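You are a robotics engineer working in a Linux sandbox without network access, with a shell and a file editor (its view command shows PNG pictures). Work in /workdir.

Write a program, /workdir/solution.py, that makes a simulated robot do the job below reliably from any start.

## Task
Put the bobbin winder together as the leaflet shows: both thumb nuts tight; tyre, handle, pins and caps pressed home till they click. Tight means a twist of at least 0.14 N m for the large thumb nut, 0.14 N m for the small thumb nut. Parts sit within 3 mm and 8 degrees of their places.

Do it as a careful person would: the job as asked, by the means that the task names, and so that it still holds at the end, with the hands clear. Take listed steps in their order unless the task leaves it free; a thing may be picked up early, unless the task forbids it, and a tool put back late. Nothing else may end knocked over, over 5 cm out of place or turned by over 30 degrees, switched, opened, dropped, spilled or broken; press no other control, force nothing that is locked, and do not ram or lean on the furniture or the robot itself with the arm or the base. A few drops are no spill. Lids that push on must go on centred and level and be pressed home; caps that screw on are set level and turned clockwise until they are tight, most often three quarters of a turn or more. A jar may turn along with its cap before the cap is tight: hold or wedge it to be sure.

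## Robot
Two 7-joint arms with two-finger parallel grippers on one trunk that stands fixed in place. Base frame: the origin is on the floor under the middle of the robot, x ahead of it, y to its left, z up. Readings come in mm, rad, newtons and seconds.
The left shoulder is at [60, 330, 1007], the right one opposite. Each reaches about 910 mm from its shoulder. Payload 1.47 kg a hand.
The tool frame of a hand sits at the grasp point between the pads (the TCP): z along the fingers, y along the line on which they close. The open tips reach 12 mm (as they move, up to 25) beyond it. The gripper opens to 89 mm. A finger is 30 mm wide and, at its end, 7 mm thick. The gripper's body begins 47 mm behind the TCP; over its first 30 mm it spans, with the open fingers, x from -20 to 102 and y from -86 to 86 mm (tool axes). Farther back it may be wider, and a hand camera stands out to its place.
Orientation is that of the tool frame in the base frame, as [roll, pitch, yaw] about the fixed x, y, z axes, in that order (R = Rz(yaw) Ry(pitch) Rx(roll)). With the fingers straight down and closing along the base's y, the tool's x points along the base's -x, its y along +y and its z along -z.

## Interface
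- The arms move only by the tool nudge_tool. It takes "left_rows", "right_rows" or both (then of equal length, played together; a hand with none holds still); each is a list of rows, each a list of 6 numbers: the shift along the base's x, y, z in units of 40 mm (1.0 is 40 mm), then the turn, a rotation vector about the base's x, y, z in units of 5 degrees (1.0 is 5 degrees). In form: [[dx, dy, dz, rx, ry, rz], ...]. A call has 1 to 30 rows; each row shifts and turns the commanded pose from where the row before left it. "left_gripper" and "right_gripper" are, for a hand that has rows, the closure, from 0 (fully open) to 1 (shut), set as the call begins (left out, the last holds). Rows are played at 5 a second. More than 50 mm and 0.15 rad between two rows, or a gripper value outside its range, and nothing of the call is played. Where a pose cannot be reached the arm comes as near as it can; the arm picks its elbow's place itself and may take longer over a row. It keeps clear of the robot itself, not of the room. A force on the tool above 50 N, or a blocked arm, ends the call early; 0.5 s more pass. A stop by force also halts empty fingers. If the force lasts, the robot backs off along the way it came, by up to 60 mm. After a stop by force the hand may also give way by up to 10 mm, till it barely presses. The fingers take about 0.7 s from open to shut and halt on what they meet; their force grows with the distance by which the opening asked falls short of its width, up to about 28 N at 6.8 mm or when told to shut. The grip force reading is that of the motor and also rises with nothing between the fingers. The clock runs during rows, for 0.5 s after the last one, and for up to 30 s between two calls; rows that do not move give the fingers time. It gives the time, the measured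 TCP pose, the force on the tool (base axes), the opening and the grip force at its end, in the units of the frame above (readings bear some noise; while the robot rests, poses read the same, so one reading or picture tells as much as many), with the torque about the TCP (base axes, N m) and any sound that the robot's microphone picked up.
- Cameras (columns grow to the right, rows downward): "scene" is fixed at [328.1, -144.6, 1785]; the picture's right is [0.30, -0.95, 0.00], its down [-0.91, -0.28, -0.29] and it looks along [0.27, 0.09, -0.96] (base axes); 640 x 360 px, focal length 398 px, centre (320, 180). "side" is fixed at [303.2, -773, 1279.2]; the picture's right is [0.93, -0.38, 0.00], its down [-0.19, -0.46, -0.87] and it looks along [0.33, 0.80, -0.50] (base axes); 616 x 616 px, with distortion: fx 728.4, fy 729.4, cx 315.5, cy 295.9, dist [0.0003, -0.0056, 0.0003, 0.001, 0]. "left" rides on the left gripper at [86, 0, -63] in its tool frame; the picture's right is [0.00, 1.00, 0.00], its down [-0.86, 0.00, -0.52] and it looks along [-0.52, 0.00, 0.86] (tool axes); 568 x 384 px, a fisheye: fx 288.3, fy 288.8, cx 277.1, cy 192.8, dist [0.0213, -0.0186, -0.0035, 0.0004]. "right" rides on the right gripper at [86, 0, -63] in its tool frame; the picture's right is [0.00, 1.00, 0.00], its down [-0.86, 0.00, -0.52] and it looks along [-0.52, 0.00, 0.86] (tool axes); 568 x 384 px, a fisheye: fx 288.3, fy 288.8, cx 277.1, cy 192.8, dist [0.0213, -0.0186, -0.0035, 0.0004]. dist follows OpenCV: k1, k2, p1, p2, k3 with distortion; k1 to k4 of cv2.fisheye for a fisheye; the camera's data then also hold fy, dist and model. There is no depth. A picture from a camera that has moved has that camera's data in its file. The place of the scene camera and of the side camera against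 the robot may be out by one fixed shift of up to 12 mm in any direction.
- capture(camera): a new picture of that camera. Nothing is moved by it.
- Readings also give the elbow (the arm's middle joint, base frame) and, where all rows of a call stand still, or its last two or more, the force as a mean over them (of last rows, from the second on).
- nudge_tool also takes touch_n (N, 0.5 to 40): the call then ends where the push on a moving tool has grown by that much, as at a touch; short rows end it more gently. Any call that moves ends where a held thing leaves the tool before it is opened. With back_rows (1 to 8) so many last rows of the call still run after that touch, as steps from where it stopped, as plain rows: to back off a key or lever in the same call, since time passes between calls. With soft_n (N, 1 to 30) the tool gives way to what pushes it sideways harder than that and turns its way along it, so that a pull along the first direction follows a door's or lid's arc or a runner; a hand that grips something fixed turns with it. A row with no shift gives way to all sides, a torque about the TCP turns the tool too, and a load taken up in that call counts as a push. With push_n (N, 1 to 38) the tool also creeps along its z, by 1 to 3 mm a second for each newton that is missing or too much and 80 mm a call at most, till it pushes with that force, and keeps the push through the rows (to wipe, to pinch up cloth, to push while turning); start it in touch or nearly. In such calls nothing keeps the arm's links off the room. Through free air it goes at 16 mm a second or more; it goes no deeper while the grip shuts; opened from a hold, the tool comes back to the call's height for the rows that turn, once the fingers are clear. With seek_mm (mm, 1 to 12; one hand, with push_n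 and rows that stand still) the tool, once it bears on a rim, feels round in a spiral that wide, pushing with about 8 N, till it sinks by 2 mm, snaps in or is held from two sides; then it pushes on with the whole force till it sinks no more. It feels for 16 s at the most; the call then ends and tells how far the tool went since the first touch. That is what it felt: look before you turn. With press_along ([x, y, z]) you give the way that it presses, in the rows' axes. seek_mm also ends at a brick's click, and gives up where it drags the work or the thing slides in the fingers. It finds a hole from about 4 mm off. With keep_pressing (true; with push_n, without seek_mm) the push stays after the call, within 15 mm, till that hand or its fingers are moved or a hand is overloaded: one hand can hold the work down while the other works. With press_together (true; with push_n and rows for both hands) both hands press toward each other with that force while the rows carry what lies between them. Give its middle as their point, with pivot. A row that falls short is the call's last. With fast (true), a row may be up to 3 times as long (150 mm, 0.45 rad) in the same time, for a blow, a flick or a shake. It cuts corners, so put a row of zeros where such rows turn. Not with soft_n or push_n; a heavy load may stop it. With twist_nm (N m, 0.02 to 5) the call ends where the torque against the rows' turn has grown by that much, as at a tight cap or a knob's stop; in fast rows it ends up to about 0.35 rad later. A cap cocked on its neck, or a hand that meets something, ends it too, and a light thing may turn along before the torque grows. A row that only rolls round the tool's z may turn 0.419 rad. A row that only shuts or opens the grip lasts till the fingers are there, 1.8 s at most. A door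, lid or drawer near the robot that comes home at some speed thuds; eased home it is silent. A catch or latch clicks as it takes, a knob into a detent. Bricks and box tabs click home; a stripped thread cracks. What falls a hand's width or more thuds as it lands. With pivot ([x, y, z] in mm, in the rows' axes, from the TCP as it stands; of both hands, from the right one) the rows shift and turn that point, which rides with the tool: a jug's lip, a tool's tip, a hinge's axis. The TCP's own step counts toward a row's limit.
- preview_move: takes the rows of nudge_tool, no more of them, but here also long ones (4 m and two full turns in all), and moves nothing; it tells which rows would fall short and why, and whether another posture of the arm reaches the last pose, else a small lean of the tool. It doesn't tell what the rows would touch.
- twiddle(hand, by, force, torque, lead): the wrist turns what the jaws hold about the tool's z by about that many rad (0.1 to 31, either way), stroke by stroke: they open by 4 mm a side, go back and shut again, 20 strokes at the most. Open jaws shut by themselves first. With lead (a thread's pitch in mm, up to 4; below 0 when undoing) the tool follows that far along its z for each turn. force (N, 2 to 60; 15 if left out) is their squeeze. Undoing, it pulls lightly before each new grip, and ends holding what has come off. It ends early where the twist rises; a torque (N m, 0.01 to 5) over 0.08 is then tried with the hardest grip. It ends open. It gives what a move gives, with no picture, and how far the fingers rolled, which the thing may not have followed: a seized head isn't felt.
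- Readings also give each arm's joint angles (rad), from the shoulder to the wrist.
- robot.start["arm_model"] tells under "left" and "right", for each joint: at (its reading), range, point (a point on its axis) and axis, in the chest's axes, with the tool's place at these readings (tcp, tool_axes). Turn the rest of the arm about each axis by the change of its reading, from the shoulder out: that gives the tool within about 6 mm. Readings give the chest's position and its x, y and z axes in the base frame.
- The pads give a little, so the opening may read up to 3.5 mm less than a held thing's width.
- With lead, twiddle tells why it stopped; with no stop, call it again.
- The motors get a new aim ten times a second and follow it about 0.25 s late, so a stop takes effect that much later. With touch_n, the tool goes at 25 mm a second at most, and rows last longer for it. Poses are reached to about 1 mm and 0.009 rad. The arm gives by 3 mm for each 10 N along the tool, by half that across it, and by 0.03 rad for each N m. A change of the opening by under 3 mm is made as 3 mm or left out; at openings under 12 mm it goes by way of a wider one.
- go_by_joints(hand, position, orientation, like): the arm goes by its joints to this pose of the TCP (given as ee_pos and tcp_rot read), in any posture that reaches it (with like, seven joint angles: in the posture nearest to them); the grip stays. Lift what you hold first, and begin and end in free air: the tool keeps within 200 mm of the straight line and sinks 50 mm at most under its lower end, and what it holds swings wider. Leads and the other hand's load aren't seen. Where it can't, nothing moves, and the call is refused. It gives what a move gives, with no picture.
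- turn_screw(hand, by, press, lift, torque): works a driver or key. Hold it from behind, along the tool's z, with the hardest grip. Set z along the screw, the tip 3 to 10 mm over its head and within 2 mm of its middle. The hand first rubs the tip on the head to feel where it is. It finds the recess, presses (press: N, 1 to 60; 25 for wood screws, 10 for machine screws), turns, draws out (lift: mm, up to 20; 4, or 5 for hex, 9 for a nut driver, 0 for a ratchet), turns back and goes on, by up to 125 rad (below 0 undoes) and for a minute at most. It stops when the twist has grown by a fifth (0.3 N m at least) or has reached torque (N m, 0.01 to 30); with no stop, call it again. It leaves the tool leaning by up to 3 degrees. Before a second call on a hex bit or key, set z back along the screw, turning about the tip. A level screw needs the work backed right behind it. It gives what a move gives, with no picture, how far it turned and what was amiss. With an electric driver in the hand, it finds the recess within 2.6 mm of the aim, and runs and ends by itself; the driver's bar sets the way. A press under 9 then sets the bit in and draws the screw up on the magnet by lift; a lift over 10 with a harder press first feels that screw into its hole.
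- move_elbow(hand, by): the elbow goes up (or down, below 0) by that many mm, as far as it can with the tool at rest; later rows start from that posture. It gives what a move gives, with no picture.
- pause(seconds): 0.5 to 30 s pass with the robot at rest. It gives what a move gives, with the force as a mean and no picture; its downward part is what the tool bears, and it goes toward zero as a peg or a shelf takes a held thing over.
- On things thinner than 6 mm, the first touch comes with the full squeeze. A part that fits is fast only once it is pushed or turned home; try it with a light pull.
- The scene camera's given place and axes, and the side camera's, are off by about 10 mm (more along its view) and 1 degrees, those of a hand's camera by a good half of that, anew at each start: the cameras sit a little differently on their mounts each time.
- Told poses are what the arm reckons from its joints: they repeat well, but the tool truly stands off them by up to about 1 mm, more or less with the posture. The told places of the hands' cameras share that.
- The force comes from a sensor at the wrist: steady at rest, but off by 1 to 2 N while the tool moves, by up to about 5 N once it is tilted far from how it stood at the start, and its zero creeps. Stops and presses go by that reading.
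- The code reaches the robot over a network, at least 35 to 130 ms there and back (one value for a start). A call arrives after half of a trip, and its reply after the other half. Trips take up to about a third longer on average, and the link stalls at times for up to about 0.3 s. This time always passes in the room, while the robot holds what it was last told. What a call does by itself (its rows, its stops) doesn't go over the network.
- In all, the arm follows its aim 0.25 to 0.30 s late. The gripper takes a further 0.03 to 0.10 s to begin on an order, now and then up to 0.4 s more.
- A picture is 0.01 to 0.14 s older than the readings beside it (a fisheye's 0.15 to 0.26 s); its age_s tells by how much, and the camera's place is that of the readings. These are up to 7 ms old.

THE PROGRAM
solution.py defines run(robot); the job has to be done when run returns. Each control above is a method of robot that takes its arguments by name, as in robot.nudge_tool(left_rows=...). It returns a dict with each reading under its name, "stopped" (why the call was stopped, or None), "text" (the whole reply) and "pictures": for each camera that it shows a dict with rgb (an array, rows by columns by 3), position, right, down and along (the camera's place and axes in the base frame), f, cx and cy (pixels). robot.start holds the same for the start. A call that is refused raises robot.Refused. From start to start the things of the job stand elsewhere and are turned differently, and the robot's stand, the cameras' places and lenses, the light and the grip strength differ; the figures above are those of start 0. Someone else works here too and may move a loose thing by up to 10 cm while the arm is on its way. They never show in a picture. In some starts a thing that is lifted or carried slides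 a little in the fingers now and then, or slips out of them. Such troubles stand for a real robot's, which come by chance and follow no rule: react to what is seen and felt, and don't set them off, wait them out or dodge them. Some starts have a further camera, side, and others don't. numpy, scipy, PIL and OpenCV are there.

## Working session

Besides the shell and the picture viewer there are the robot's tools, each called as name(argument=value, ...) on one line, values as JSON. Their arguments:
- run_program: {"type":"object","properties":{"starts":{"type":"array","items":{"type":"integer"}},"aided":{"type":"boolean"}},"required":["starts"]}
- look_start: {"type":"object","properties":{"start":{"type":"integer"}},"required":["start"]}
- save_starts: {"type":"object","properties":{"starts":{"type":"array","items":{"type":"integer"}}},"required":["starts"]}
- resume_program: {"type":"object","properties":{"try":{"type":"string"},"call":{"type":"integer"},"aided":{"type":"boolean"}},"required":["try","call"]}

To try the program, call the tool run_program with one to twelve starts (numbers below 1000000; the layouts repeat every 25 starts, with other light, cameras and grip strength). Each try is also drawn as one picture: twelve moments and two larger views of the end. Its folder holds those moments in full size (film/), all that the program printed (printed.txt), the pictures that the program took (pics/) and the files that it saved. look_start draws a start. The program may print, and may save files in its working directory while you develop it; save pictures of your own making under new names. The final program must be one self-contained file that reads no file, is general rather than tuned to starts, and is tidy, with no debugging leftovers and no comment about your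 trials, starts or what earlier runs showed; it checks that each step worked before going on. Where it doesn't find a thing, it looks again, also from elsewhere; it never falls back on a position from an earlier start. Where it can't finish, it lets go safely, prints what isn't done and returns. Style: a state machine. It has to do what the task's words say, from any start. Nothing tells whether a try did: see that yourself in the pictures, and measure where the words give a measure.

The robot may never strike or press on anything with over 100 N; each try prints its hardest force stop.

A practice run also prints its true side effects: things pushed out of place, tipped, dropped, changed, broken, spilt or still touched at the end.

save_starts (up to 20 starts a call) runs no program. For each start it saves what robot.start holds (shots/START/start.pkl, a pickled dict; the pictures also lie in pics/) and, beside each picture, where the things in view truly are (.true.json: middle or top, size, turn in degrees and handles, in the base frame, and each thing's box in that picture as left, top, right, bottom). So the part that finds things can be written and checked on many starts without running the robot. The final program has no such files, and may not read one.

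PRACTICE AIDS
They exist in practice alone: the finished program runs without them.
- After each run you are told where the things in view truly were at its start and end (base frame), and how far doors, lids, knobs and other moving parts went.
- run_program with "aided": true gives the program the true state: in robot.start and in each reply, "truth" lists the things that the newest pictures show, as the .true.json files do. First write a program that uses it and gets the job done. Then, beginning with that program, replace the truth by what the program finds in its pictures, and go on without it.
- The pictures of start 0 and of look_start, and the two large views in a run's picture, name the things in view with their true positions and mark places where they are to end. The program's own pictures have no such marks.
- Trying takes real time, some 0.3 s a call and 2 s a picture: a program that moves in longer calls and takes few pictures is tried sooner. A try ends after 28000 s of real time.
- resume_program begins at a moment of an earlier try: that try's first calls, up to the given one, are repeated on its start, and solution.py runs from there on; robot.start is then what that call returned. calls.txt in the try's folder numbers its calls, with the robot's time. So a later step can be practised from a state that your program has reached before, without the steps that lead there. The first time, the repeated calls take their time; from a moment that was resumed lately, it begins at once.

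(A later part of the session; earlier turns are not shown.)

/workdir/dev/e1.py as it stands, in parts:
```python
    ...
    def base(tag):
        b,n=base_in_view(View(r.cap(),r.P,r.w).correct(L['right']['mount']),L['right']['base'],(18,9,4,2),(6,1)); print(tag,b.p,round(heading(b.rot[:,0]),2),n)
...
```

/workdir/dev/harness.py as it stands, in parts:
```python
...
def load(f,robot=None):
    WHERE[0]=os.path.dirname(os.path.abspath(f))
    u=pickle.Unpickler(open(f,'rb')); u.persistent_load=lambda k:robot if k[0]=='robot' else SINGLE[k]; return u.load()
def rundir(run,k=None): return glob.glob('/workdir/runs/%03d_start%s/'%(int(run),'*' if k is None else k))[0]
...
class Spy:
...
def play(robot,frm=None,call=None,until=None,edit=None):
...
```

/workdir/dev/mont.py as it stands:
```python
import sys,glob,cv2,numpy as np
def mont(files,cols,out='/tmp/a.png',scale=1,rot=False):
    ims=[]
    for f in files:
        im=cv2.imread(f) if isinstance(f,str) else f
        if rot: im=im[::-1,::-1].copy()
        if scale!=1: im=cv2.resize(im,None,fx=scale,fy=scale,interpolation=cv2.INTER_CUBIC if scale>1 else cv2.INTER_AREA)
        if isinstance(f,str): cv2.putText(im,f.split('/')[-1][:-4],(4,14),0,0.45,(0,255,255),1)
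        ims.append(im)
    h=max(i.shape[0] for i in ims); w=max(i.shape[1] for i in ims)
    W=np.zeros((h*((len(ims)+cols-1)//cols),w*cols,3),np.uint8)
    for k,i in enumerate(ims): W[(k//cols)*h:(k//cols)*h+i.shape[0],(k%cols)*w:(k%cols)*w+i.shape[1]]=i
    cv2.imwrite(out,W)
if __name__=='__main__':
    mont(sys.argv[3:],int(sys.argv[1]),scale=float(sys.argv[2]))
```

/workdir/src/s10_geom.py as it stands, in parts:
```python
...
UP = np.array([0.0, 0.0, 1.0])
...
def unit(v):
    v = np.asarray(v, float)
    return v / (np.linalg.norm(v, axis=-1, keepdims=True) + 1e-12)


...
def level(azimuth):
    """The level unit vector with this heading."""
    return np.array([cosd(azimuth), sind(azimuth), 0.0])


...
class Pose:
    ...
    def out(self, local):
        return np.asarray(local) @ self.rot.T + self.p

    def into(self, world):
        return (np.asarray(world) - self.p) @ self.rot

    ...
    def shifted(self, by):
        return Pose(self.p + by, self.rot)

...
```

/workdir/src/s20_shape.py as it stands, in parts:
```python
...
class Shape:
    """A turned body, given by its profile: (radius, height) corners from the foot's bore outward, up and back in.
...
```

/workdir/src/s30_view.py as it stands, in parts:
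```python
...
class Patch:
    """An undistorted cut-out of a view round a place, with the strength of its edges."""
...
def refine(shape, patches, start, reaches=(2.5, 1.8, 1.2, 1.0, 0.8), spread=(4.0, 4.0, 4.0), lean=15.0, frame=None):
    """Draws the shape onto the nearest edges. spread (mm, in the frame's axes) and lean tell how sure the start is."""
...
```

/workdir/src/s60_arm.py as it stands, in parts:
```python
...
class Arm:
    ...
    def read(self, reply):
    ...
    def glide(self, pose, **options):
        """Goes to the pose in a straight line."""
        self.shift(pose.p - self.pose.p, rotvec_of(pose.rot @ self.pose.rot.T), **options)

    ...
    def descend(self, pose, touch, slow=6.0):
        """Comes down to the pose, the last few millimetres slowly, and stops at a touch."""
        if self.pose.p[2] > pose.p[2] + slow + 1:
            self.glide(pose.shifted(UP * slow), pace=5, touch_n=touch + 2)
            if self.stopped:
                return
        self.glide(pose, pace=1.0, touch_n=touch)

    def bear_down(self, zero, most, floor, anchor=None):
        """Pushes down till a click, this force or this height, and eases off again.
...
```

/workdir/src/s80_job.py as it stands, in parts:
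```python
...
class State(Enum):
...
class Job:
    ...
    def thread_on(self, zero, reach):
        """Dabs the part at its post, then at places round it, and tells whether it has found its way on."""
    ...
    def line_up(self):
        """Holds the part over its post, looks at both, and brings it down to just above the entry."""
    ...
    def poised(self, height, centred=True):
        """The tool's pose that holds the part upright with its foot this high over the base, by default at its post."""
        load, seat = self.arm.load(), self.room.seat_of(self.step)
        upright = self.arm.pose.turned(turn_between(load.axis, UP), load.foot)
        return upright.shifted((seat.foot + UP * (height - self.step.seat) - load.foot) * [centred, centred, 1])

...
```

```bash
cd /workdir && cat src/s50_find.py
```

```text
from s45_room import *
# ----------------------------------------------------------------------------
# Finding things on the table
# ----------------------------------------------------------------------------

LEAST_SCORE, CLEAR_SCORE = 5.0, 18.0


class Mosaic:
    """The table from above, put together from many views."""

    CELL = 2.0

    def __init__(self, views, room):
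        x, y, _ = room.base.p
        self.grid = ground_grid((x - 330, x + 260), (y - 720, y + 720), room.table + BOARD_THICK, self.CELL)
        sums, weights = np.zeros(self.grid.shape[:2] + (5,)), np.zeros(self.grid.shape[:2])
        for view in views:
            uv = view.project(self.grid)
            steepness = (view.eye.p[2] - self.grid[..., 2]) / np.linalg.norm(view.eye.p - self.grid, axis=-1)
            shown = (sample(view.usable(), uv) == 255) & (steepness > 0.62)
            nearest = ndimage.distance_transform_edt(~shown, return_distances=False, return_indices=True)
            rgb = sample(cv2.blur(view.rgb, (2, 2)), uv + 0.5)[tuple(nearest)]
            tones = self._tones(rgb)
            oddness = np.linalg.norm(tones - self._tones(cv2.medianBlur(rgb, 23)), axis=2) / 0.2
            soft = cv2.GaussianBlur(tones, (0, 0), 1.0)
            slope = np.linalg.norm(cv2.morphologyEx(soft, cv2.MORPH_GRADIENT, np.ones((3, 3), np.uint8)), axis=2)
            layers = np.dstack([tones[..., :2] - view.cast, np.minimum(oddness, 1.5), slope, rgb.min(2) > GLARE])
            weight = shown * steepness ** 40
            sums += weight[..., None] * layers
            weights += weight
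        sums = (sums / (weights[..., None] + 1e-30)).astype(np.float32)
        self.known, self.hue = weights > 0, sums[..., :2]
        self.oddness, self.slope, self.glare = np.moveaxis(sums[..., 2:], 2, 0)

    @staticmethod
    def _tones(rgb):
        return np.dstack([hue_of(rgb), 0.5 * np.log(rgb.mean(2, dtype=np.float32) + 8)])

    def at(self, image, points):
        return sample(image, ((points[..., :2] - self.grid[0, 0, :2]) / self.CELL)[..., ::-1])

    def covered_by(self, top, half):
        return (np.abs(top.into(self.grid)[..., :2]) < half).all(-1)

    def board(self, side):
        """The top of the board on this side (a mask), or None."""
        wood = cv2.GaussianBlur((Colour.BOARD.likeness(self.hue) * side).astype(np.float32), (0, 0), 1.0)
        rim = np.array([[t, s][::way] for way in (1, -1) for s in (1, -1) for t in np.linspace(-0.9, 0.9, 30)])
        outward = np.trunc(rim)

        def contrast(x, reach):
            top = Pose(np.r_[x[:2], 0], turn([0, 0, x[2]]))
            rings = np.array([np.c_[rim * BOARD_HALF + step * outward, np.zeros(len(rim))] for step in (-reach, reach)])
            inside, outside = self.at(wood, top.out(rings)).mean(1)
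            return inside - outside

        mass = cv2.blur(wood, (int(2 * BOARD_HALF.min() / self.CELL),) * 2, borderType=cv2.BORDER_CONSTANT)
        middle = self.grid[np.unravel_index(mass.argmax(), mass.shape)]
        x = np.r_[middle[:2], 0]
        for reach, turning in ((20, 10), (12, 4), (6, 2), (4, 1), (3, 0.4), (3, 0.2)):
            steps = np.array(list(itertools.product(range(-2, 3), repeat=3))) * [2 * turning, 2 * turning, turning]
            scores = np.array([contrast(x + step, reach) for step in steps])
            x = x + steps[scores > scores.max() - 0.004].mean(0)
        return Pose(np.r_[x[:2], middle[2]], turn([0, 0, x[2]])) if contrast(x, 5) > 0.3 else None

    def top(self, room):
        """Where the table's top is bare, or bears only boards and parts."""
        plates = self.covered_by(room.base, BASE_HALF + 8)
        for top, _ in room.boards:
            plates |= self.covered_by(top, BOARD_HALF + 8)
        around = (cv2.dilate(plates.astype(np.uint8), disc_kernel(20)) > 0) & ~plates & self.known
        bare = np.linalg.norm(self.hue - np.median(self.hue[around], 0), axis=2) < 0.25
        bare &= self.slope < 0.045 + np.median(self.slope[around])
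        top = (plates | (bare | (Colour.RED.likeness(self.hue) > 0.6)) & self.known).astype(np.uint8)
        labels = ndimage.label(cv2.morphologyEx(top, cv2.MORPH_OPEN, disc_kernel(3)))[0]
        top = ndimage.binary_fill_holes(np.isin(labels, labels[plates & (labels > 0)])).astype(np.uint8)
        return cv2.morphologyEx(top, cv2.MORPH_CLOSE, disc_kernel(20)) > 0

    def peaks(self, kind, area):
        """Places in the area that stand out in the colours of this kind."""
        likeness = np.max([0.5 * self.glare] + [colour.likeness(self.hue) for colour in kind.colours], 0)
        plain = kind.shape.radius < 20
        score = likeness * (np.maximum(self.oddness - 0.25, 0) if plain else 1.0) * area
        score = cv2.GaussianBlur(score.astype(np.float32), (0, 0), max(0.5 * kind.shape.radius, 4) / self.CELL)
        tops = (score == cv2.dilate(score, disc_kernel(5))) & (score > 0.025)
        return self.grid[tops][np.argsort(-score[tops])]


def map_room(mosaic, room):
    """Enters the boards, the table's edge and the bulky things; gives the area where parts may lie."""
    aside = room.base.into(mosaic.grid)[..., 1]
    boards = zip((mosaic.board(aside > 0), mosaic.board(aside < 0)), BOARD_PEGS)
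    room.boards = [(top, pegs) for top, pegs in boards if top is not None]
    top = mosaic.top(room)
    room.front = float(np.median(mosaic.grid[top.argmax(0), 0, 0][top.any(0)]))
    beyond = ~top & mosaic.known & (mosaic.grid[..., 0] > room.front + 40)
    beyond = cv2.morphologyEx(beyond.astype(np.uint8), cv2.MORPH_OPEN, disc_kernel(5)) > 0
    depth = ndimage.distance_transform_edt(~top) * mosaic.CELL
    room.bulky = np.c_[mosaic.grid[beyond][:, :2], room.table + np.minimum(6 + 1.9 * depth[beyond], 320)]
    return (cv2.dilate(top.astype(np.uint8), disc_kernel(6)) > 0) & ~beyond


@cache
def attitudes(kind):
    """Directions of the axis in which a loose part of this kind may be found, by families."""
    shape, families = kind.shape, []
    for tilt in shape.rests:
        if kind.reversible and tilt > 91:
            continue
        if 0 < tilt < 180:
            span = 180 if kind.reversible and tilt > 89 else 360
            yaws = np.linspace(0, span, int(np.ceil(np.radians(span) * shape.size / 4)), endpoint=False)
            families.append([level(yaw) * sind(tilt) + UP * cosd(tilt) for yaw in yaws])
        else:
            lean = min(28, np.degrees(np.arctan(BOARD_THICK / shape.radius)))
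            families.append([UP * cosd(tilt)])
            families.append([level(yaw) * sind(lean) + UP * cosd(tilt - lean) for yaw in range(0, 360, 45)])
    return families


def patches_at(views, room, point, half, count=4):
    """Cut-outs from the nearest views, in which the edges of the base and of the boards do not count."""
    showing = [view for view in views if view.shows(point[None])[0]]
    patches = [Patch(view, point, half) for view in sorted(showing, key=lambda view: norm(view.eye.p - point))[:count]]
    for patch in patches:
        patch.ignore(room.rims())
    return patches


@dataclass(eq=False)
class Sighting:
    body: Body
    match: float
    colour: float
    score: float


def unrest(body, ground):
    """By how many mm the body misses lying at rest on the ground, be it too deep or without support."""
    points = body.points()[::5]
    clearance = points[:, 2] - ground.under(points, 2)
    offsets = (points - body.centre - body.shape.balance * body.axis)[:, :2]
    sides = offsets @ np.array([level(a)[:2] for a in range(0, 360, 45)]).T > 2.5
    floating = np.where(sides, clearance[:, None], np.inf).min(0).max()
    return max(floating, -(points[:, 2] - ground.under(points, -4)).min(), 0)


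def sighting(kind, patches, fit, ground, trust):
    """Weighs a fit by its outline, its colour, and by whether the body would rest there."""
    flip = -1 if kind.reversible and fit.axis[2] < 0 else 1
    body = Body(kind.shape, fit.centre, flip * fit.axis, kind)
    colour = colour_share(kind, patches, fit)
    doubt = np.clip(0.22 * (unrest(body, ground) - 1.0), 0, 0.55)
    if ground.under(body.centre, -7) > ground.floor + BASE_THICK - 1:
        trust *= 0.65   # the lettering on the base passes for many things
    return Sighting(body, fit.match, colour, trust * (fit.evidence + 6) * min(colour / 0.35, 1) * (1 - doubt))


def laid_flat(shape, fit, table):
    """The nearest pose in which the shape lies on the table, or a whole number of boards above it."""
    tilt = min(shape.rests, key=lambda tilt: abs(tilt - angle(fit.axis, UP)))
    axis = level(heading(fit.axis)) * sind(tilt) + UP * cosd(tilt)
    boards = max(np.round((fit.centre[2] - shape.depth(axis) - table) / BOARD_THICK), 0)
    return Fit(np.r_[fit.centre[:2], table + boards * BOARD_THICK + shape.depth(axis)], axis)


def settle(kind, patches, starts, ground):
    """The best sighting that these rough fits lead to, free or laid flat; nothing could prop up a very slight tilt."""
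    shape, found = kind.shape, []
    for start in starts:
        free = refine(shape, patches, start, (2.0, 1.4, 1.0, 0.8))
        level_start = laid_flat(shape, free, ground.floor)
        flat = refine(shape, patches, level_start, (1.4, 1.0, 0.8), (3, 3, 0.25), 0.1)
        if abs(level_start.axis[2]) > 0.99 and angle(free.axis, level_start.axis) < min(150 / shape.radius, 12):
            free = refine(shape, patches, Fit(free.centre, level_start.axis), (1.0, 0.8), lean=0.1)
        found += [sighting(kind, patches, free, ground, 0.9), sighting(kind, patches, flat, ground, 1.0)]
    return max(found, key=lambda seen: seen.score, default=None)


def sight(kind, patches, spot, reach, ground):
    """The best sighting of this kind with its bulk within reach of the spot, or None."""
    shape, steps = kind.shape, np.linspace(-reach, reach, 2 * int(reach / 2) + 1)
    lifts = np.arange(ground.under(spot, -12), ground.under(spot, 12) + 10, 4)[:8]
    shifts = np.array(list(itertools.product(spot[0] + steps, spot[1] + steps, lifts)))

    def rough(axis):
        centres = shifts + UP * shape.depth(axis) - shape.balance * axis * [1, 1, 0]
        scores = scan(shape, patches, centres, axis)
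        return Fit(centres[scores.argmax()], axis, evidence=scores.max() / len(patches))

    def best(axes):
        return sorted(map(rough, axes), key=lambda fit: -fit.evidence)

    starts = []
    for family in attitudes(kind):
        fits = best(family)
        starts += fits[:1] + [fit for fit in fits if angle(fit.axis, fits[0].axis) > 120][:1]
    if shape.height > 30:
        for axis in [start.axis for start in starts if abs(start.axis[2]) < 0.6]:
            starts += best(level(heading(axis) + yaw) * sind(angle(axis, UP) + tip) + UP * cosd(angle(axis, UP) + tip)
                           for yaw in (-3, 0, 3) for tip in (-16, -9, 9, 16))[:1]
    least = max(0.6 * max(start.evidence for start in starts), 2)
    return settle(kind, patches, [start for start in starts if start.evidence > least], ground)


def overlap(first, second):
    """Whether two bodies claim the same room, more than by touching."""
    if norm(first.centre - second.centre) > first.shape.size + second.shape.size:
        return False
    for a, b in ((first, second), (second, first)):
        offsets = a.points()[::11] - b.centre
        along = offsets @ b.axis
        aside = np.sqrt(np.maximum((offsets ** 2).sum(1) - along ** 2, 0))
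        if np.mean(aside < b.shape.girth(along, 1.0)) > 0.25:
            return True
    return False


@dataclass(eq=False)
class Find:
    """Something that lies about, with its best sighting as each kind that it might be."""

    sightings: dict
    kind: Kind = None   # what it is taken for
    close: bool = False  # whether it has been seen from near by
    trust: float = 1.0  # sinks when it cannot be picked up

    @property
    def best(self):
        return max(self.sightings.values(), key=lambda seen: seen.score)

    @property
    def body(self):
        return self.sightings.get(self.kind, self.best).body

    def claim(self, kind):
        """How well it passes for this kind: 1 for a clear sighting that no other kind beats."""
        score = self.sightings[kind].score if kind in self.sightings else 0.0
        return self.trust * score / max(self.best.score, CLEAR_SCORE)


def gather(sightings, room):
    """Puts sightings of the same thing together, and leaves out those of what is on the base already."""
    finds = []
    for seen in sorted((seen for seen in sightings if seen and seen.score > LEAST_SCORE), key=lambda seen: -seen.score):
        if not any(overlap(body, seen.body) for body in room.mounted()):
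            find = next((find for find in finds if overlap(find.best.body, seen.body)), None)
            if find is None:
                finds.append(Find({seen.body.kind: seen}))
            else:
                find.sightings.setdefault(seen.body.kind, seen)
    return finds


def identify(finds, kinds):
    """Shares out the kinds, one for each part that is still loose, in the way that suits the finds best."""
    claims = np.array([[find.claim(kind) for kind in kinds] for find in finds]).reshape(len(finds), len(kinds))
    for find in finds:
        find.kind = None
    for row, col in zip(*linear_sum_assignment(-claims)):
        finds[row].kind = kinds[col] if claims[row, col] > 0 else None


def find_parts(views, mosaic, area, room, kinds):
    """Looks for these kinds at the most striking places first, and farther down the list for those still wanting."""
    ground = room.relief(room.base.p, np.array([400, 800]), without=room.loose)
    sightings, finds, wanting = [], [], list(dict.fromkeys(kinds))
    for first, last in ((0, 14), (14, 40), (40, 100)):
        for kind in wanting:
            reach = 8 + 0.15 * kind.shape.height
            for spot in mosaic.peaks(kind, area)[first:last]:
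                patches = patches_at(views, room, spot, kind.shape.size + abs(kind.shape.balance) + reach + 16)
                if len(patches) > 1:
                    sightings.append(sight(kind, patches, spot, reach, ground))
        finds = gather(sightings, room)
        identify(finds, kinds)
        wanting = [kind for kind in wanting
                   if sum(find.kind is kind and find.claim(kind) > 0.85 for find in finds) < kinds.count(kind)]
    return finds


def find_again(find, views, room, kinds):
    """What close views show where the find was, tried as every kind of a like colour; None if nothing is there."""
    old = find.body
    spot = old.centre + old.shape.balance * old.axis
    ground = room.relief(spot, 150, without=room.loose)
    alike = [kind for kind in dict.fromkeys(kinds) if kind in find.sightings or set(kind.colours) & set(old.kind.colours)]
    sightings = []
    for kind in alike:
        patches = patches_at(views, room, spot, kind.shape.size + abs(kind.shape.balance) + 30)
        if len(patches) > 1:
            before = [seen.body for seen in find.sightings.values() if seen.body.kind is kind]
            sightings += [sight(kind, patches, spot, 14, ground), settle(kind, patches, before, ground)]
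    others = [body for body in room.loose if body is not old]
    fresh = [new for new in gather(sightings, room) if not any(overlap(new.best.body, body) for body in others)]
    return min(fresh, key=lambda new: norm(new.best.body.centre - old.centre) / 4 - new.claim(old.kind) * 10, default=None)


def find_crank(wheel, views, with_handle, offsets):
    """The wheel's crank as it is best seen, at one of these angles from where it was thought to be, and the match."""
    patches = [Patch(view, wheel.centre, 65) for view in views]
    start = across(wheel.axis)[0] if wheel.crank is None else wheel.crank
    shape = HANDLE.shape if with_handle else CRANK_PIN
    fits = []
    for offset in offsets:
        crank = turn(wheel.axis * offset) @ start
        foot = replace(wheel, crank=crank).crank_pin().foot
        fits.append((crank, judge(shape, patches, foot + wheel.axis * shape.height / 2, wheel.axis).match))
    return max(fits, key=lambda fit: fit[1])


def find_on_post(step, seat, views):
    """The best sighting of the step's part anywhere between its seat and the top of its post."""
    way = step.entry - step.seat
    patches = [Patch(view, seat.centre + UP * way / 2, seat.shape.size + way / 2 + 8) for view in views]
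    fits = [refine(seat.shape, patches, Fit(seat.centre + UP * lift, UP), (1.8, 1.2, 1.0, 0.8), (0.7, 0.7, 1.5), 1.0)
            for lift in np.arange(0, way + 2, 2.5)]
    if step.finish is Finish.CLICK:
        axes = [level(yaw) * sind(tilt) + UP * cosd(tilt) for tilt in (3.5, 7, 10.5) for yaw in range(0, 360, 30)]
        fits += [refine(seat.shape, patches, Fit(seat.foot + UP * 4 + axis * seat.shape.height / 2, axis),
                        (1.8, 1.2, 1.0, 0.8), (1.0, 1.0, 1.5), 2.0) for axis in axes]
    found = [Sighting(replace(seat, centre=fit.centre, axis=fit.axis), fit.match, colour_share(seat.kind, patches, fit),
                      fit.evidence + 6) for fit in fits]
    log('   on post', [(round(s.body.centre[2] - seat.centre[2], 1), round(angle(s.body.axis, UP)), round(s.match, 2), round(s.colour, 2)) for s in found[:1] + sorted(found, key=lambda s: -s.score)[:1]])  #DEV
    return max(found, key=lambda seen: seen.score * min(seen.colour / 0.35, 1) * (1.3 if seen is found[0] else 1))
```

```bash
cd /workdir && cat > dev/dabs.py <<'E'
import sys,glob,re
for run in sys.argv[1:]:
  for d in sorted(glob.glob('/workdir/runs/%03d_start*'%int(run)),key=lambda s:int(s.split('start')[-1])):
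    L=open(d+'/out.txt').read().split('\n'); out=[]; cur=None
    for l in L:
        m=re.match(r'([A-Z_]+) #(\d+) (.*) t=',l)
        if m:
            if cur: out.append('%s:%d'%(cur[0].split()[-1][:4],cur[1]))
            cur=[m.group(3),0] if m.group(1)=='FIT' else None
        elif cur and "'touch_n': 4}" in l: cur[1]+=1
    print(d[-7:],' '.join(o if not o.endswith(':2') else '.' for o in out))
E
python dev/dabs.py 24 26 29; sed -n 1,245p src/s30_view.py
```

```text
_start0 spac:0 . . . . . . . . disc:3 .
_start1 . spac:1 . . . . . . . . . . guid:3 . . spoo:3 . cap:0 .
_start2 . . . . . . . . . . nut:1 . . . . . . .
_start3 . . . . . . . . disc:1 . . . . . . . . .
_start4 spac:0 . . . . . . . . disc:1 spri:0 . . pin:5 . . . . . .
_start5 . . spin:3 tyre:4 . nut:1 . . . . nut:1 . . . . spoo:10 . .
_start6 spac:3 spac:1 . tyre:4 . nut:1 . . . . nut:1 . guid:0 . . . . . .
_start7 . spac:0 . . . . nut:1 . . disc:1 . . . guid:0 . . . . . .
_start8 spac:6 spac:5 . tyre:3 . nut:5 . . . . nut:1 . guid:4 . . . . .
_start9 spac:1 spac:1 . tyre:3 . nut:1 . . . spri:0 . . . guid:0
start10 . spac:1 spac:1 . tyre:3 . . . . . . nut:1 . . . . . . .
start11 . spac:1 . . . . . . . . . . . . . . . .
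start25 spac:1 spac:1 . . . . . . . . . . . . bobb:1 . . .
start26 . . . tyre:3 . nut:1 . . disc:1 . nut:1 . guid:3 . . . . .
start27 . spac:1 . . . . . . . . . . . pad:3 . . . .
start28 . . . . . nut:1 . disc:1 . . nut:1 . guid:3 pad:16 . spoo:3 . cap:3
start29 . spac:1 . tyre:3 . . . disc:1 . . . . . guid:3 . . . . .
start30 . . . . . nut:1 . . disc:1 . . . . . . . . .
start31 . . . . . nut:1 . . . . . pin:4 guid:3 . . . . cap:4
start32 . . . . . nut:1 . . . . nut:1 pin:3 . . . . . .
start33 . . . . . . . . . . . pin:3 guid:3 . . . . .
start34 . . . . . . . . . . nut:0 nut:1 pin:3 guid:5 . . . . cap:4
start35 . . . . . nut:1 . . . . . . . . . . . .
start36 . . . . . nut:0 nut:3 . . . . . . . pad:4 . . . .
from s25_parts import *
# ----------------------------------------------------------------------------
# Pictures
# ----------------------------------------------------------------------------

OPEN = 88.8
GLARE = 205


def tip_reach(width):
    """How far the finger tips reach beyond the TCP at this opening (the fingers swing on 55 mm links)."""
    return float(np.sqrt(55.0 ** 2 - (35.465 - (OPEN - width) / 2) ** 2) - 30.0)


def box_corners(x, y, z):
    return np.array(list(itertools.product(x, y, z)), float)


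def sample(image, uv):
    """The image at these pixel places (an array of at least two dimensions, then 2)."""
    uv = uv.astype(np.float32)
    flat = uv.reshape(-1, uv.shape[-2], 2)
    values = cv2.remap(image, flat[..., 0], flat[..., 1], cv2.INTER_LINEAR)
    return values.reshape(uv.shape[:-1] + image.shape[2:])


def hue_of(rgb):
    tone = np.log(np.asarray(rgb, np.float32) + 8)
    return tone[..., ::2] - tone[..., 1:2]


class View:
    """A picture with its camera's model; for a hand's camera also with the tool's pose and opening."""

    def __init__(self, picture, tool, width, cast):
        self.rgb = np.ascontiguousarray(picture['rgb'])
        left, _, right = np.linalg.svd(np.array([picture['right'], picture['down'], picture['along']], float).T)
        self.told = self.eye = Pose(np.array(picture['position'], float), left @ right)
        self.focal = np.array([picture['f'], picture.get('fy', picture['f'])])
        self.centre = np.array([picture['cx'], picture['cy']])
        self.fisheye = picture.get('model') == 'fisheye'
        self.dist = np.array(picture['dist'][:4]) if self.fisheye else np.zeros(4)
        self.tool, self.width, self.cast = tool, width, cast
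        self.mask = None

    def correct(self, mount):
        """Applies the camera's true seat: a shift and a rotation vector in its own axes."""
        self.eye = self.told @ Pose(mount[:3], turn(mount[3:]))
        self.mask = None
        return self

    def _bend(self, theta):
        t = theta * theta
        return 1 + t * (self.dist[0] + t * (self.dist[1] + t * (self.dist[2] + t * self.dist[3])))

    def project(self, points, eye=None):
        x = (eye or self.eye).into(points)
        if not self.fisheye:
            return x[..., :2] / np.maximum(x[..., 2:], 1e-3) * self.focal + self.centre
        aside = np.hypot(x[..., 0], x[..., 1]) + 1e-9
        theta = np.minimum(np.arctan2(aside, x[..., 2]), 1.4)
        return x[..., :2] * (theta * self._bend(theta) / aside)[..., None] * self.focal + self.centre

    def usable(self):
        """Where the picture shows the room: inside the lens's circle and beside the fingers."""
        if self.mask is None:
            self.mask = np.zeros(self.rgb.shape[:2], np.uint8)
            self.mask[2:-2, 2:-2] = 255
            if self.fisheye:
                rows, cols = np.indices(self.mask.shape)
                self.mask[np.hypot(cols - self.centre[0], rows - self.centre[1]) > 1.02 * self.focal[0]] = 0
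            if self.tool is not None:
                for block in self._finger_blocks():
                    points = np.concatenate([(block + other) / 2 for other in block])
                    hull = cv2.convexHull(np.round(self.project(self.tool.out(points))).astype(np.int32))
                    cv2.fillConvexPoly(self.mask, hull, 0)
        return self.mask

    def _finger_blocks(self):
        tip, inner = tip_reach(self.width), self.width / 2
        for side in (1, -1):
            yield box_corners((-17, 17), side * (inner + np.array([-0.5, 8.5])), (tip - 42, tip + 0.5))
            yield box_corners((-14, 14), side * (inner + np.array([0, 14])), (tip - 42, tip - 5))
            yield box_corners((-19, 19), side * (inner + np.array([-1, 22])), (tip - 65, tip - 37))
            yield box_corners((-19, 19), side * (inner + np.array([-3, 45])), (tip - 75, tip - 48))

    def shows(self, points):
        uv = self.project(points)
        return sample(self.usable(), uv[None])[0] == 255


class Patch:
    """An undistorted cut-out of a view round a place, with the strength of its edges."""

    def __init__(self, view, centre, half):
        self.view, self.eye = view, view.eye.p
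        distance = norm(centre - self.eye)
        self.scale = float(np.clip(0.85 * distance / view.focal[0], 0.3, 1.0))
        self.focal = distance / self.scale
        along = unit(centre - self.eye)
        right = unit(cross(view.eye.rot[:, 1], along))
        self.axes = np.array([right, cross(along, right), along])
        self.middle = int(half / self.scale)
        grid = (np.arange(2 * self.middle + 1) - self.middle) / self.focal
        rays = along + grid[None, :, None] * right + grid[:, None, None] * self.axes[1]
        uv = view.project(self.eye + rays).astype(np.float32)
        self.rgb = cv2.remap(view.rgb, uv[..., 0], uv[..., 1], cv2.INTER_CUBIC, borderMode=cv2.BORDER_REPLICATE)
        self.valid = cv2.erode(sample(view.usable(), uv), np.ones((3, 3), np.uint8))
        soft = cv2.GaussianBlur(self.rgb.astype(np.float32), (0, 0), 0.9)
        tone = np.log(soft + 25)
        tone += 0.6 * (tone - tone.mean(2, keepdims=True))
        gx, gy = (cv2.Sobel(tone, cv2.CV_32F, *order, scale=0.125) for order in ((1, 0), (0, 1)))
        self.tensor = np.dstack([(gx * gx).mean(2), (gx * gy).mean(2), (gy * gy).mean(2)])

    def project(self, points):
        x = (points - self.eye) @ self.axes.T
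        return x[..., :2] / x[..., 2:] * self.focal + self.middle

    def ignore(self, polygons):
        for corners in polygons:
            for a, b in zip(corners, np.roll(corners, -1, 0)):
                line = np.linspace(a, b, 12)
                line = line[unit(line - self.eye) @ self.axes[2] > 0.5]
                cv2.polylines(self.valid, [np.round(self.project(line)).astype(np.int32)], False, 0, 2)

    def trace(self, points, tangents):
        """Pixel places and normals of edge points, and how a shift of each moves it along its normal (mm/mm)."""
        x = (points - self.eye) @ self.axes.T
        flat = x[:, :2] / x[:, 2:]
        t = tangents @ self.axes.T
        along = unit(t[:, :2] - flat * t[:, 2:])
        normals = np.c_[-along[:, 1], along[:, 0]]
        gain = np.c_[normals, -(normals * flat).sum(1)] @ self.axes * (self.focal * self.scale / x[:, 2:])
        return flat * self.focal + self.middle, normals, gain

    @staticmethod
    def strength(tensor, nx, ny):
        """Contrast across an edge with this normal, less that along it."""
        normal = tensor[..., 0] * nx * nx + 2 * tensor[..., 1] * nx * ny + tensor[..., 2] * ny * ny
        tangent = tensor[..., 0] + tensor[..., 2] - normal
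        return np.maximum(np.sqrt(np.maximum(normal, 0)) - 0.8 * np.sqrt(np.maximum(tangent, 0)), 0)

    @staticmethod
    def belief(strength):
        """From 0 for grain to 1 for a clear edge."""
        return strength ** 2 / (strength ** 2 + 0.035 ** 2)

    @cached_property
    def votes(self):
        """For eight directions of its normal: what an outline gains by passing near each pixel."""
        kernel = np.ones((2 * int(1.2 / self.scale) + 1,) * 2, np.uint8)
        layers = [self.belief(self.strength(self.tensor, cosd(a), sind(a))) for a in 22.5 * np.arange(8)]
        layers = [0.5 * layer + 0.5 * cv2.blur(cv2.dilate(layer, kernel), (3, 3)) for layer in layers]
        return ((np.array(layers) - 0.3) * (self.valid > 0)).astype(np.float32)

    def nearest_edges(self, uv, normals, reach):
        """Offset (mm along the normal) of the best edge within reach of each point, and the belief in it."""
        steps = np.arange(-int(reach / self.scale) - 2, int(reach / self.scale) + 2.1, 0.7)
        steps -= steps.mean()
        line = sample(self.tensor, uv[:, None] + normals[:, None] * steps[:, None])
        value = self.strength(line, normals[:, :1], normals[:, 1:])
        before, here, after = value[:, :-2], value[:, 1:-1], value[:, 2:]
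        offset = (steps[1:-1] + 0.35 * (before - after) / np.minimum(before - 2 * here + after, -1e-9)) * self.scale
        belief = np.where((here >= before) & (here > after), self.belief(here), 0)
        best = (belief * here ** 0.3 * np.exp(-np.minimum((offset / reach) ** 2 * 1.5, 30))).argmax(1)
        rows = np.arange(len(uv))
        return np.clip(offset[rows, best], -2 * reach, 2 * reach), belief[rows, best]


# ----------------------------------------------------------------------------
# Fitting a shape to the edges in some patches
# ----------------------------------------------------------------------------


@dataclass
class Fit:
    centre: np.ndarray
    axis: np.ndarray
    match: float = 0.0      # share of the expected outline that the pictures show
    evidence: float = 0.0   # length of outline found, less a charge for what is missing


def edge_terms(shape, patches, centre, axis, reach):
    """For every usable outline point: offset to the edge, belief, weight, and gains for a shift and a turn."""
    columns = []
    for patch in patches:
        points, tangents, weights = shape.edges(centre, axis, patch.eye)
        uv, normals, gain = patch.trace(points, tangents)
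        offset, belief = patch.nearest_edges(uv, normals, reach)
        weights = weights * (sample(patch.valid, uv[None])[0] == 255)
        slack = np.full(len(uv), max(0.75 * patch.scale, 0.35))
        columns.append((offset, belief, weights, slack, np.c_[gain, cross(points - centre, gain)]))
    return [np.concatenate(column) for column in zip(*columns)]


def judge(shape, patches, centre, axis):
    offset, belief, weights, slack, _ = edge_terms(shape, patches, centre, axis, 1.0)
    found = weights @ (belief * np.exp(-0.5 * (offset / slack) ** 2))
    return Fit(centre, axis, found / (weights.sum() + 10), (found - 0.3 * weights.sum()) / len(patches))


def refine(shape, patches, start, reaches=(2.5, 1.8, 1.2, 1.0, 0.8), spread=(4.0, 4.0, 4.0), lean=15.0, frame=None):
    """Draws the shape onto the nearest edges. spread (mm, in the frame's axes) and lean tell how sure the start is."""
    centre, axis = start.centre, start.axis
    frame = np.eye(3) if frame is None else frame
    for reach in reaches:
        offset, belief, weights, slack, gain = edge_terms(shape, patches, centre, axis, reach)
        sides = np.array(across(axis))
        rows = np.c_[gain[:, :3], gain[:, 3:] @ sides.T]
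        prior = np.zeros((5, 5))
        prior[:3, :3] = frame @ np.diag(np.array(spread) ** -2.0) @ frame.T
        prior[3:, 3:] = np.eye(2) / np.radians(lean) ** 2
        back = np.r_[start.centre - centre, sides @ cross(axis, start.axis)]
        step = np.zeros(5)
        for _ in range(3):
            trust = 0.3 * weights * belief / slack ** 2 / (1 + ((offset - rows @ step) / (0.45 * reach)) ** 2) ** 2
            step = np.linalg.solve(rows.T * trust @ rows + prior, rows.T @ (trust * offset) + prior @ back)
        centre, axis = centre + step[:3], unit(axis + cross(step[3:] @ sides, axis))
    return judge(shape, patches, centre, axis)


def scan(shape, patches, centres, axis):
    """A rough score for the shape at each of these centres, which lie close together."""
    middle, scores = centres.mean(0), 0
    for patch in patches:
        points, tangents, weights = shape.edges(middle, axis, patch.eye)
        uv, normals, _ = patch.trace(points, tangents)
        layer = np.round(np.arctan2(normals[:, 1], normals[:, 0]) * 8 / np.pi).astype(int) % 8
        strides = np.array([1, patch.votes.shape[2]])
        cells = layer * patch.votes[0].size + np.round(uv).astype(int) @ strides
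        shifts = np.round(patch.project(centres) - patch.project(middle)).astype(int) @ strides
        scores = scores + patch.votes.take(shifts[:, None] + cells, mode='clip') @ weights.astype(np.float32)
    return scores


def colour_share(kind, patches, fit):
    """The share of the body's picture that has the colours of its kind."""
    points = place(kind.shape.skin[::max(len(kind.shape.skin) // 400, 1)], fit.centre, fit.axis)
    shares = [np.zeros(1)]
    for patch in patches:
        uv = patch.project(points)[None]
        rgb = sample(patch.rgb, uv)[sample(patch.valid, uv) == 255]
        likeness = [colour.likeness(hue_of(rgb) - patch.view.cast) for colour in kind.colours]
        shares.append(np.max([0.5 * (rgb.min(1) > GLARE)] + likeness, 0))
    return float(np.concatenate(shares).mean())
```

```bash
cd /workdir && cat > dev/t20.py <<'E'
import sys; sys.path.insert(0,'/workdir/dev')
from harness import *
TOP=Shape([(0,0),(2.5,0),(2.5,8),(1.7,9),(0,9)])
STEM=Shape([(0,0),(2.5,0),(2.5,50),(1.7,51),(0,51)])
for a in sys.argv[1:]:
    run,k=a.split(':'); d=rundir(run,k); out=[]
    for f in sorted(glob.glob(d+'ck/verify_*.pkl')):
        room,step,seat,views=load(f)
        if step.kind not in (SPOOL_PIN,FELT,SPOOL,GUIDE): continue
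        if step.kind is SPOOL: sh,z=TOP,74.5
        else: sh,z=STEM,53.5
        c=room.base.out([30,92,z]); P=[Patch(v,c,40) for v in views]
        fits=[refine(sh,P,Fit(c+(z-6)*(ax-UP),ax),spread=(1,1,0.5),lean=2) for ax in [UP]+[unit(UP+0.035*level(y)) for y in range(0,360,60)]]
        ft=max(fits,key=lambda f:f.evidence); top=room.base.into(ft.centre+ft.axis*sh.height/2)
        out.append('%s %s m%.2f'%(step.kind.name[-5:],(top-[30,92,79]).round(1),ft.match))
    print(a,' | '.join(out))
E
python dev/t20.py 29:28 29:25 29:26 29:27 29:29 29:30 29:31 29:32 29:33 29:34 29:35 29:36 26:5
```

```text
29:28 l pin [-0.2  2.8 -0.1] m0.46 | l pin [-4.1  1.1  0.1] m0.40 | guide [-2.8  2.5 -0.2] m0.46 | t pad [-3.2  1.6 -0.1] m0.39 | spool [ 1.4 -1.4 -0.2] m0.36
29:25 l pin [ 1.2  0.8 -0.2] m0.40 | guide [ 0.8  0.9 -0.2] m0.38 | t pad [0.3 0.5 0.1] m0.45 | spool [-0.3  0.1  0. ] m0.35
29:26 l pin [ 0.4 -1.   0. ] m0.47 | guide [ 0.5 -0.2  0. ] m0.37 | t pad [1.1 1.2 0.1] m0.42 | spool [-0.4  0.1 -0. ] m0.39
29:27 l pin [ 1.6 -2.1 -0.1] m0.37 | guide [ 2.6 -2.7 -0.2] m0.44 | t pad [ 1.3 -0.2  0.2] m0.43 | spool [ 0.2 -0.2 -0.2] m0.34
29:29 l pin [-0.4  0.9 -0.2] m0.44 | guide [ 0.1  0.2 -0.2] m0.44 | guide [ 0.3  0.7 -0.2] m0.43 | t pad [-0.  -0.1 -0.1] m0.50 | spool [-0.4  0.8 -0. ] m0.36
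29:30 l pin [-1.   0.5  0. ] m0.50 | guide [-0.6 -0.  -0.1] m0.45 | t pad [-1.   0.1 -0.2] m0.48 | spool [-0.3  0.4 -0.2] m0.38
29:31 l pin [ 0.4  0.  -0.1] m0.40 | guide [ 0.9 -0.7 -0.2] m0.41 | t pad [-0.3 -0.2  0.1] m0.52 | spool [ 0.   0.2 -0.2] m0.38
29:32 l pin [ 1.4 -0.1 -0.3] m0.33 | guide [ 2.  -0.6 -0.1] m0.38 | guide [-0.3 -0.9 -0. ] m0.37 | t pad [-0.9 -0.3  0.2] m0.42 | spool [-0.4  0.2 -0.1] m0.29
29:33 l pin [-1.2 -1.   0.1] m0.41 | guide [ 0.9  0.6 -0. ] m0.48 | t pad [0.7 0.5 0.1] m0.44 | spool [ 0.  -0.6 -0. ] m0.33
29:34 l pin [-0.4  0.4 -0. ] m0.47 | guide [-0.2 -0.6  0.1] m0.47 | t pad [-0.5  0.   0.2] m0.49 | spool [ 0.1  1.3 -0.2] m0.32
29:35 l pin [ 0.4  1.5 -0.2] m0.44 | guide [ 1.5  0.8 -0. ] m0.47 | t pad [-1.8 -0.7 -0.1] m0.42 | spool [-0.7 -0.2 -0.3] m0.35
29:36 l pin [-1.2 -2.1 -0.2] m0.43 | guide [-1.2 -0.6 -0.1] m0.41 | t pad [1.  1.5 0.2] m0.40 | spool [ 0.5 -0.2 -0. ] m0.34
26:5 l pin [ 0.1  1.  -0.1] m0.39 | guide [ 1.2 -0.2 -0.2] m0.50 | guide [ 1.1  1.1 -0.1] m0.47 | t pad [ 1.8  2.8 -0.1] m0.41 | spool [ 2.6 -0.  -0.1] m0.33
```

```bash
cd /workdir && cat > solution.py <<'E'
import sys; sys.path.insert(0,'/workdir/dev')
from harness import *
def run(robot):
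    do=Spy.do
    def doing(s,name,a):
        r=do(s,name,a)
        t=r.get('truth') or []
        t=t if isinstance(t,list) else sum(t.values(),[])
        print('      T',s.n+1,name,list(r.get('pictures',{})),[(x.get('name'),x.get('middle')) for x in t if isinstance(x,dict) and x.get('name') in ('felt pad','cotton spool','spool pin')])
        return r
    Spy.do=doing
    play(robot,frm=(29,28),call=1315,until=lambda job,state: state is State.INSPECT)
E
sed -n 1310,1340p runs/029_start28/calls.txt | cut -c1-200
```

```text
1310 1854.0 s pause
1311 1854.1 s capture
1312 1856.5 s nudge_tool
1313 1858.3 s nudge_tool
1314 1859.3 s nudge_tool
1315 1861.1 s nudge_tool
1316 1862.4 s go_by_joints
1317 1863.4 s nudge_tool
1318 1864.5 s pause
1319 1864.5 s capture
1320 1866.0 s nudge_tool
1321 1866.8 s nudge_tool
1322 1869.0 s nudge_tool
1323 1870.0 s nudge_tool
1324 1871.0 s nudge_tool
1325 1871.8 s nudge_tool
1326 1872.8 s nudge_tool
1327 1873.6 s nudge_tool
1328 1874.4 s nudge_tool
1329 1876.7 s nudge_tool
1330 1879.0 s nudge_tool
1331 1881.5 s nudge_tool
1332 1882.5 s nudge_tool
1333 1883.9 s nudge_tool
1334 1884.9 s nudge_tool
1335 1886.1 s nudge_tool
1336 1887.2 s go_by_joints
1337 1888.4 s go_by_joints
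1338 1889.4 s pause
1339 1889.5 s capture
1340 1891.8 s go_by_joints
```

resume_program(try="029_start28", call=1315, aided=true)

```text
start 28: the program ran to its end; ended at 1913 s after 44 calls; force stops 0; side effects: none; picture: runs/030_start28/film.png
truly, at the start (base frame, mm): brass spacer middle [613.0, -12.0, 745.0], turned 63.0 degrees; brass spacer middle [830.0, 112.0, 745.0], turned 41.0 degrees; bobbin spindle middle [623.0, 107.0, 761.0], turned -121.0 degrees; brass bobbin middle [594.0, -350.0, 746.0], turned 106.0 degrees; drive wheel middle [720.0, -304.0, 761.0], turned -160.0 degrees; tension disc middle [598.0, 289.0, 758.0], turned -88.0 degrees; tension disc middle [596.0, 349.0, 758.0], turned -88.0 degrees; tension spring middle [747.0, 321.0, 754.0], turned 114.0 degrees; felt pad middle [672.0, 306.0, 758.0], turned -88.0 degrees; cotton spool middle [765.0, 379.0, 769.0], turned -88.0 degrees; rubber tyre middle [522.0, -289.0, 744.0], turned -13.0 degrees; bobbin cap middle [672.0, -160.0, 755.0], turned -90.0 degrees; large thumb nut middle [679.0, -394.0, 747.0], turned -112.0 degrees; crank handle middle [609.0, 60.0, 748.0], turned -99.0 degrees; small thumb nut middle [634.0, 543.0, 746.0], turned -7.0 degrees; spool pin middle [781.0, 250.0, 751.0], turned -29.0 degrees
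truly, at the end (base frame, mm): brass spacer middle [737.0, 90.0, 761.0], turned 71.0 degrees; brass spacer middle [737.0, 30.0, 761.0], turned 44.0 degrees; bobbin spindle middle [737.0, 91.0, 787.0], turned -137.0 degrees; brass bobbin middle [738.0, 91.0, 793.0], turned 136.0 degrees; drive wheel middle [737.0, 31.0, 779.0], turned -90.0 degrees; tension disc middle [705.0, 148.0, 773.0], turned 99.0 degrees; tension disc middle [705.0, 148.0, 768.0], turned -13.0 degrees; tension spring middle [705.0, 148.0, 782.0], turned 25.0 degrees; felt pad middle [766.0, 182.0, 780.0], turned -95.0 degrees; cotton spool middle [765.0, 182.0, 804.0], turned -111.0 degrees; rubber tyre middle [737.0, 91.0, 773.0], turned 16.0 degrees; bobbin cap middle [672.0, -160.0, 755.0], turned -90.0 degrees; large thumb nut middle [737.0, 30.0, 798.0], turned -65.0 degrees; crank handle middle [737.0, -3.0, 796.0], turned -166.0 degrees; small thumb nut middle [705.0, 148.0, 794.0], turned -15.0 degrees; spool pin middle [766.0, 182.0, 796.0], turned 143.0 degrees
```

```bash
cd /workdir; cut -c1-220 runs/030_start28/out.txt
```

```text
FIT #1315 cotton spool t=0 cpu=0
      T 1316 go_by_joints [] [('felt pad', None), ('cotton spool', None), ('spool pin', None)]
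      T 1317 nudge_tool [] [('felt pad', None), ('cotton spool', None), ('spool pin', None)]
      T 1318 pause [] [('felt pad', None), ('cotton spool', None), ('spool pin', None)]
      T 1319 capture ['left'] [('felt pad', None), ('cotton spool', None), ('spool pin', None)]
   base 60 [737.07  90.47 755.82] 0.08
   held [ 0.11 -0.19 -0.19] 0.5 m 0.61 slid [-0.32 -0.09 -0.94] 0.7 m 0.62
      T 1320 nudge_tool [] [('felt pad', None), ('cotton spool', None), ('spool pin', None)]
      T 1321 nudge_tool [] [('felt pad', None), ('cotton spool', None), ('spool pin', None)]
      T 1322 nudge_tool [] [('felt pad', None), ('cotton spool', None), ('spool pin', None)]
    #1322 foot [30.8 91.4 78.8] F [ 0.   1.5 -0.2] w 27.7 {'touch_n': 4} stopped in row 7 (left hand): TOUCH
      T 1323 nudge_tool [] [('felt pad', None), ('cotton spool', None), ('spool pin', None)]
      T 1324 nudge_tool [] [('felt pad', None), ('cotton spool', None), ('spool pin', None)]
    #1324 foot [30.6 91.5 78.9] F [-0.3  0.9  5.7] w 27.7  
      T 1325 nudge_tool [] [('felt pad', None), ('cotton spool', None), ('spool pin', None)]
    #1325 foot [29.7 91.5 78.8] F [0.4 0.8 7.5] w 27.7  
      T 1326 nudge_tool [] [('felt pad', None), ('cotton spool', None), ('spool pin', None)]
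      T 1327 nudge_tool [] [('felt pad', None), ('cotton spool', None), ('spool pin', None)]
      T 1328 nudge_tool [] [('felt pad', None), ('cotton spool', None), ('spool pin', None)]
      T 1329 nudge_tool [] [('felt pad', None), ('cotton spool', None), ('spool pin', None)]
    #1329 foot [31.8 91.6 79. ] F [0.1 1.  0.4] w 27.7 {'touch_n': 4} stopped in row 8 (left hand): TOUCH
      T 1330 nudge_tool [] [('felt pad', None), ('cotton spool', None), ('spool pin', None)]
      T 1331 nudge_tool [] [('felt pad', None), ('cotton spool', None), ('spool pin', None)]
    #1331 foot [32.  91.5 79. ] F [0.  0.9 5.9] w 27.7  
      T 1332 nudge_tool [] [('felt pad', None), ('cotton spool', None), ('spool pin', None)]
    #1332 foot [31.4 91.5 79. ] F [0.4 0.7 7.5] w 27.7  
      T 1333 nudge_tool [] [('felt pad', None), ('cotton spool', None), ('spool pin', None)]
      T 1334 nudge_tool [] [('felt pad', None), ('cotton spool', None), ('spool pin', None)]
      T 1335 nudge_tool [] [('felt pad', None), ('cotton spool', None), ('spool pin', None)]
      T 1336 nudge_tool [] [('felt pad', None), ('cotton spool', None), ('spool pin', None)]
    #1336 foot [31.6 93.3 78.9] F [-0.6  2.   3. ] w 27.7 {'touch_n': 4} 
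      T 1337 nudge_tool [] [('felt pad', None), ('cotton spool', None), ('spool pin', None)]
      T 1338 nudge_tool [] [('felt pad', None), ('cotton spool', None), ('spool pin', None)]
      T 1339 nudge_tool [] [('felt pad', None), ('cotton spool', None), ('spool pin', None)]
    #1339 foot [29.9 92.5 78.8] F [-0.4  0.6  0.4] w 27.7 {'touch_n': 4} stopped in row 7 (left hand): TOUCH
      T 1340 nudge_tool [] [('felt pad', None), ('cotton spool', None), ('spool pin', None)]
      T 1341 nudge_tool [] [('felt pad', None), ('cotton spool', None), ('spool pin', None)]
    #1341 foot [29.6 92.5 78.8] F [-0.5  0.5  6.4] w 27.7  
      T 1342 nudge_tool [] [('felt pad', None), ('cotton spool', None), ('spool pin', None)]
    #1342 foot [29.  92.5 78.8] F [0.5 0.7 6.7] w 27.7  
      T 1343 nudge_tool [] [('felt pad', None), ('cotton spool', None), ('spool pin', None)]
      T 1344 nudge_tool [] [('felt pad', None), ('cotton spool', None), ('spool pin', None)]
      T 1345 nudge_tool [] [('felt pad', None), ('cotton spool', None), ('spool pin', None)]
      T 1346 nudge_tool [] [('felt pad', None), ('cotton spool', None), ('spool pin', None)]
    #1346 foot [28.4 92.2 74.9] F [-0.4  0.8 -0.5] w 27.7 {'touch_n': 4} 
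      T 1347 nudge_tool [] [('felt pad', None), ('cotton spool', None), ('spool pin', None)]
    #1347 foot [29.  91.8 32.3] F [-0.1  1.  -1. ] w 27.7 {'touch_n': 6} 
      T 1348 nudge_tool [] [('felt pad', None), ('cotton spool', None), ('spool pin', None)]
    #1348 foot [28.3 91.8 26.5] F [0.5 1.1 0.3] w 27.7 {'touch_n': 4} stopped in row 10 (left hand): TOUCH
      T 1349 nudge_tool [] [('felt pad', None), ('cotton spool', None), ('spool pin', None)]
      T 1350 nudge_tool [] [('felt pad', None), ('cotton spool', None), ('spool pin', None)]
VERIFY #1350 cotton spool t=1904 cpu=1
      T 1351 nudge_tool [] [('felt pad', None), ('cotton spool', None), ('spool pin', None)]
      T 1352 nudge_tool [] [('felt pad', None), ('cotton spool', None), ('spool pin', None)]
    #1352 tcp [ 25.1  92.6 134.3] F [-0.5  1.  -0.5] w 0.0  
      T 1353 go_by_joints [] [('felt pad', None), ('cotton spool', None), ('spool pin', None)]
      T 1354 go_by_joints [] [('felt pad', None), ('cotton spool', None), ('spool pin', None)]
      T 1355 pause [] [('felt pad', None), ('cotton spool', None), ('spool pin', None)]
      T 1356 capture ['left'] [('felt pad', None), ('cotton spool', None), ('spool pin', None)]
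      T 1357 go_by_joints [] [('felt pad', None), ('cotton spool', None), ('spool pin', None)]
      T 1358 pause [] [('felt pad', None), ('cotton spool', None), ('spool pin', None)]
      T 1359 capture ['left'] [('felt pad', None), ('cotton spool', None), ('spool pin', None)]
   base 57 [737.05  90.15 755.82] 0.05
   on post [(0.4, 2, 0.64, 0.71), (0.4, 2, 0.64, 0.71)]
Fitted: cotton spool
INSPECT #1359 bobbin cap t=1913 cpu=1
END t=1913 cpu=1
```

```bash
cd /workdir && cat > solution.py <<'E'
import sys; sys.path.insert(0,'/workdir/dev')
from harness import *
def run(robot):
    def edit(job,state):
        arm,step=job.arm,job.step; first=[1]
        def truth(tag):
            t=robot.capture(camera='scene')['truth']
            if first: print([x for x in t if x['name']=='felt pad']); first.clear()
            print('   T',tag,[(x['name'],[v for k,v in x.items() if 'middle' in k or 'pos' in k]) for x in t if x['name'] in ('felt pad','spool pin')])
        arm.clicked=False; zero=job.line_up(); truth('start')
        assert job.thread_on(zero,1.5) or job.thread_on(zero,2.8); truth('on')
        rng=np.random.default_rng(0)
        for i in range(24):
            off=level(rng.uniform(0,360))*rng.uniform(0,2.5)
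            arm.glide(job.poised(45).shifted(off),pace=5)
            arm.descend(job.poised(step.seat-3,False),4,9); truth('down %s'%off.round(1))
            if i>=12: arm.bear_down(zero,8,0); truth('pushed')
        raise SystemExit
    try: play(robot,frm=(29,28),call=1315,edit=edit)
    except SystemExit: pass
E
```

```text
(no output)
```

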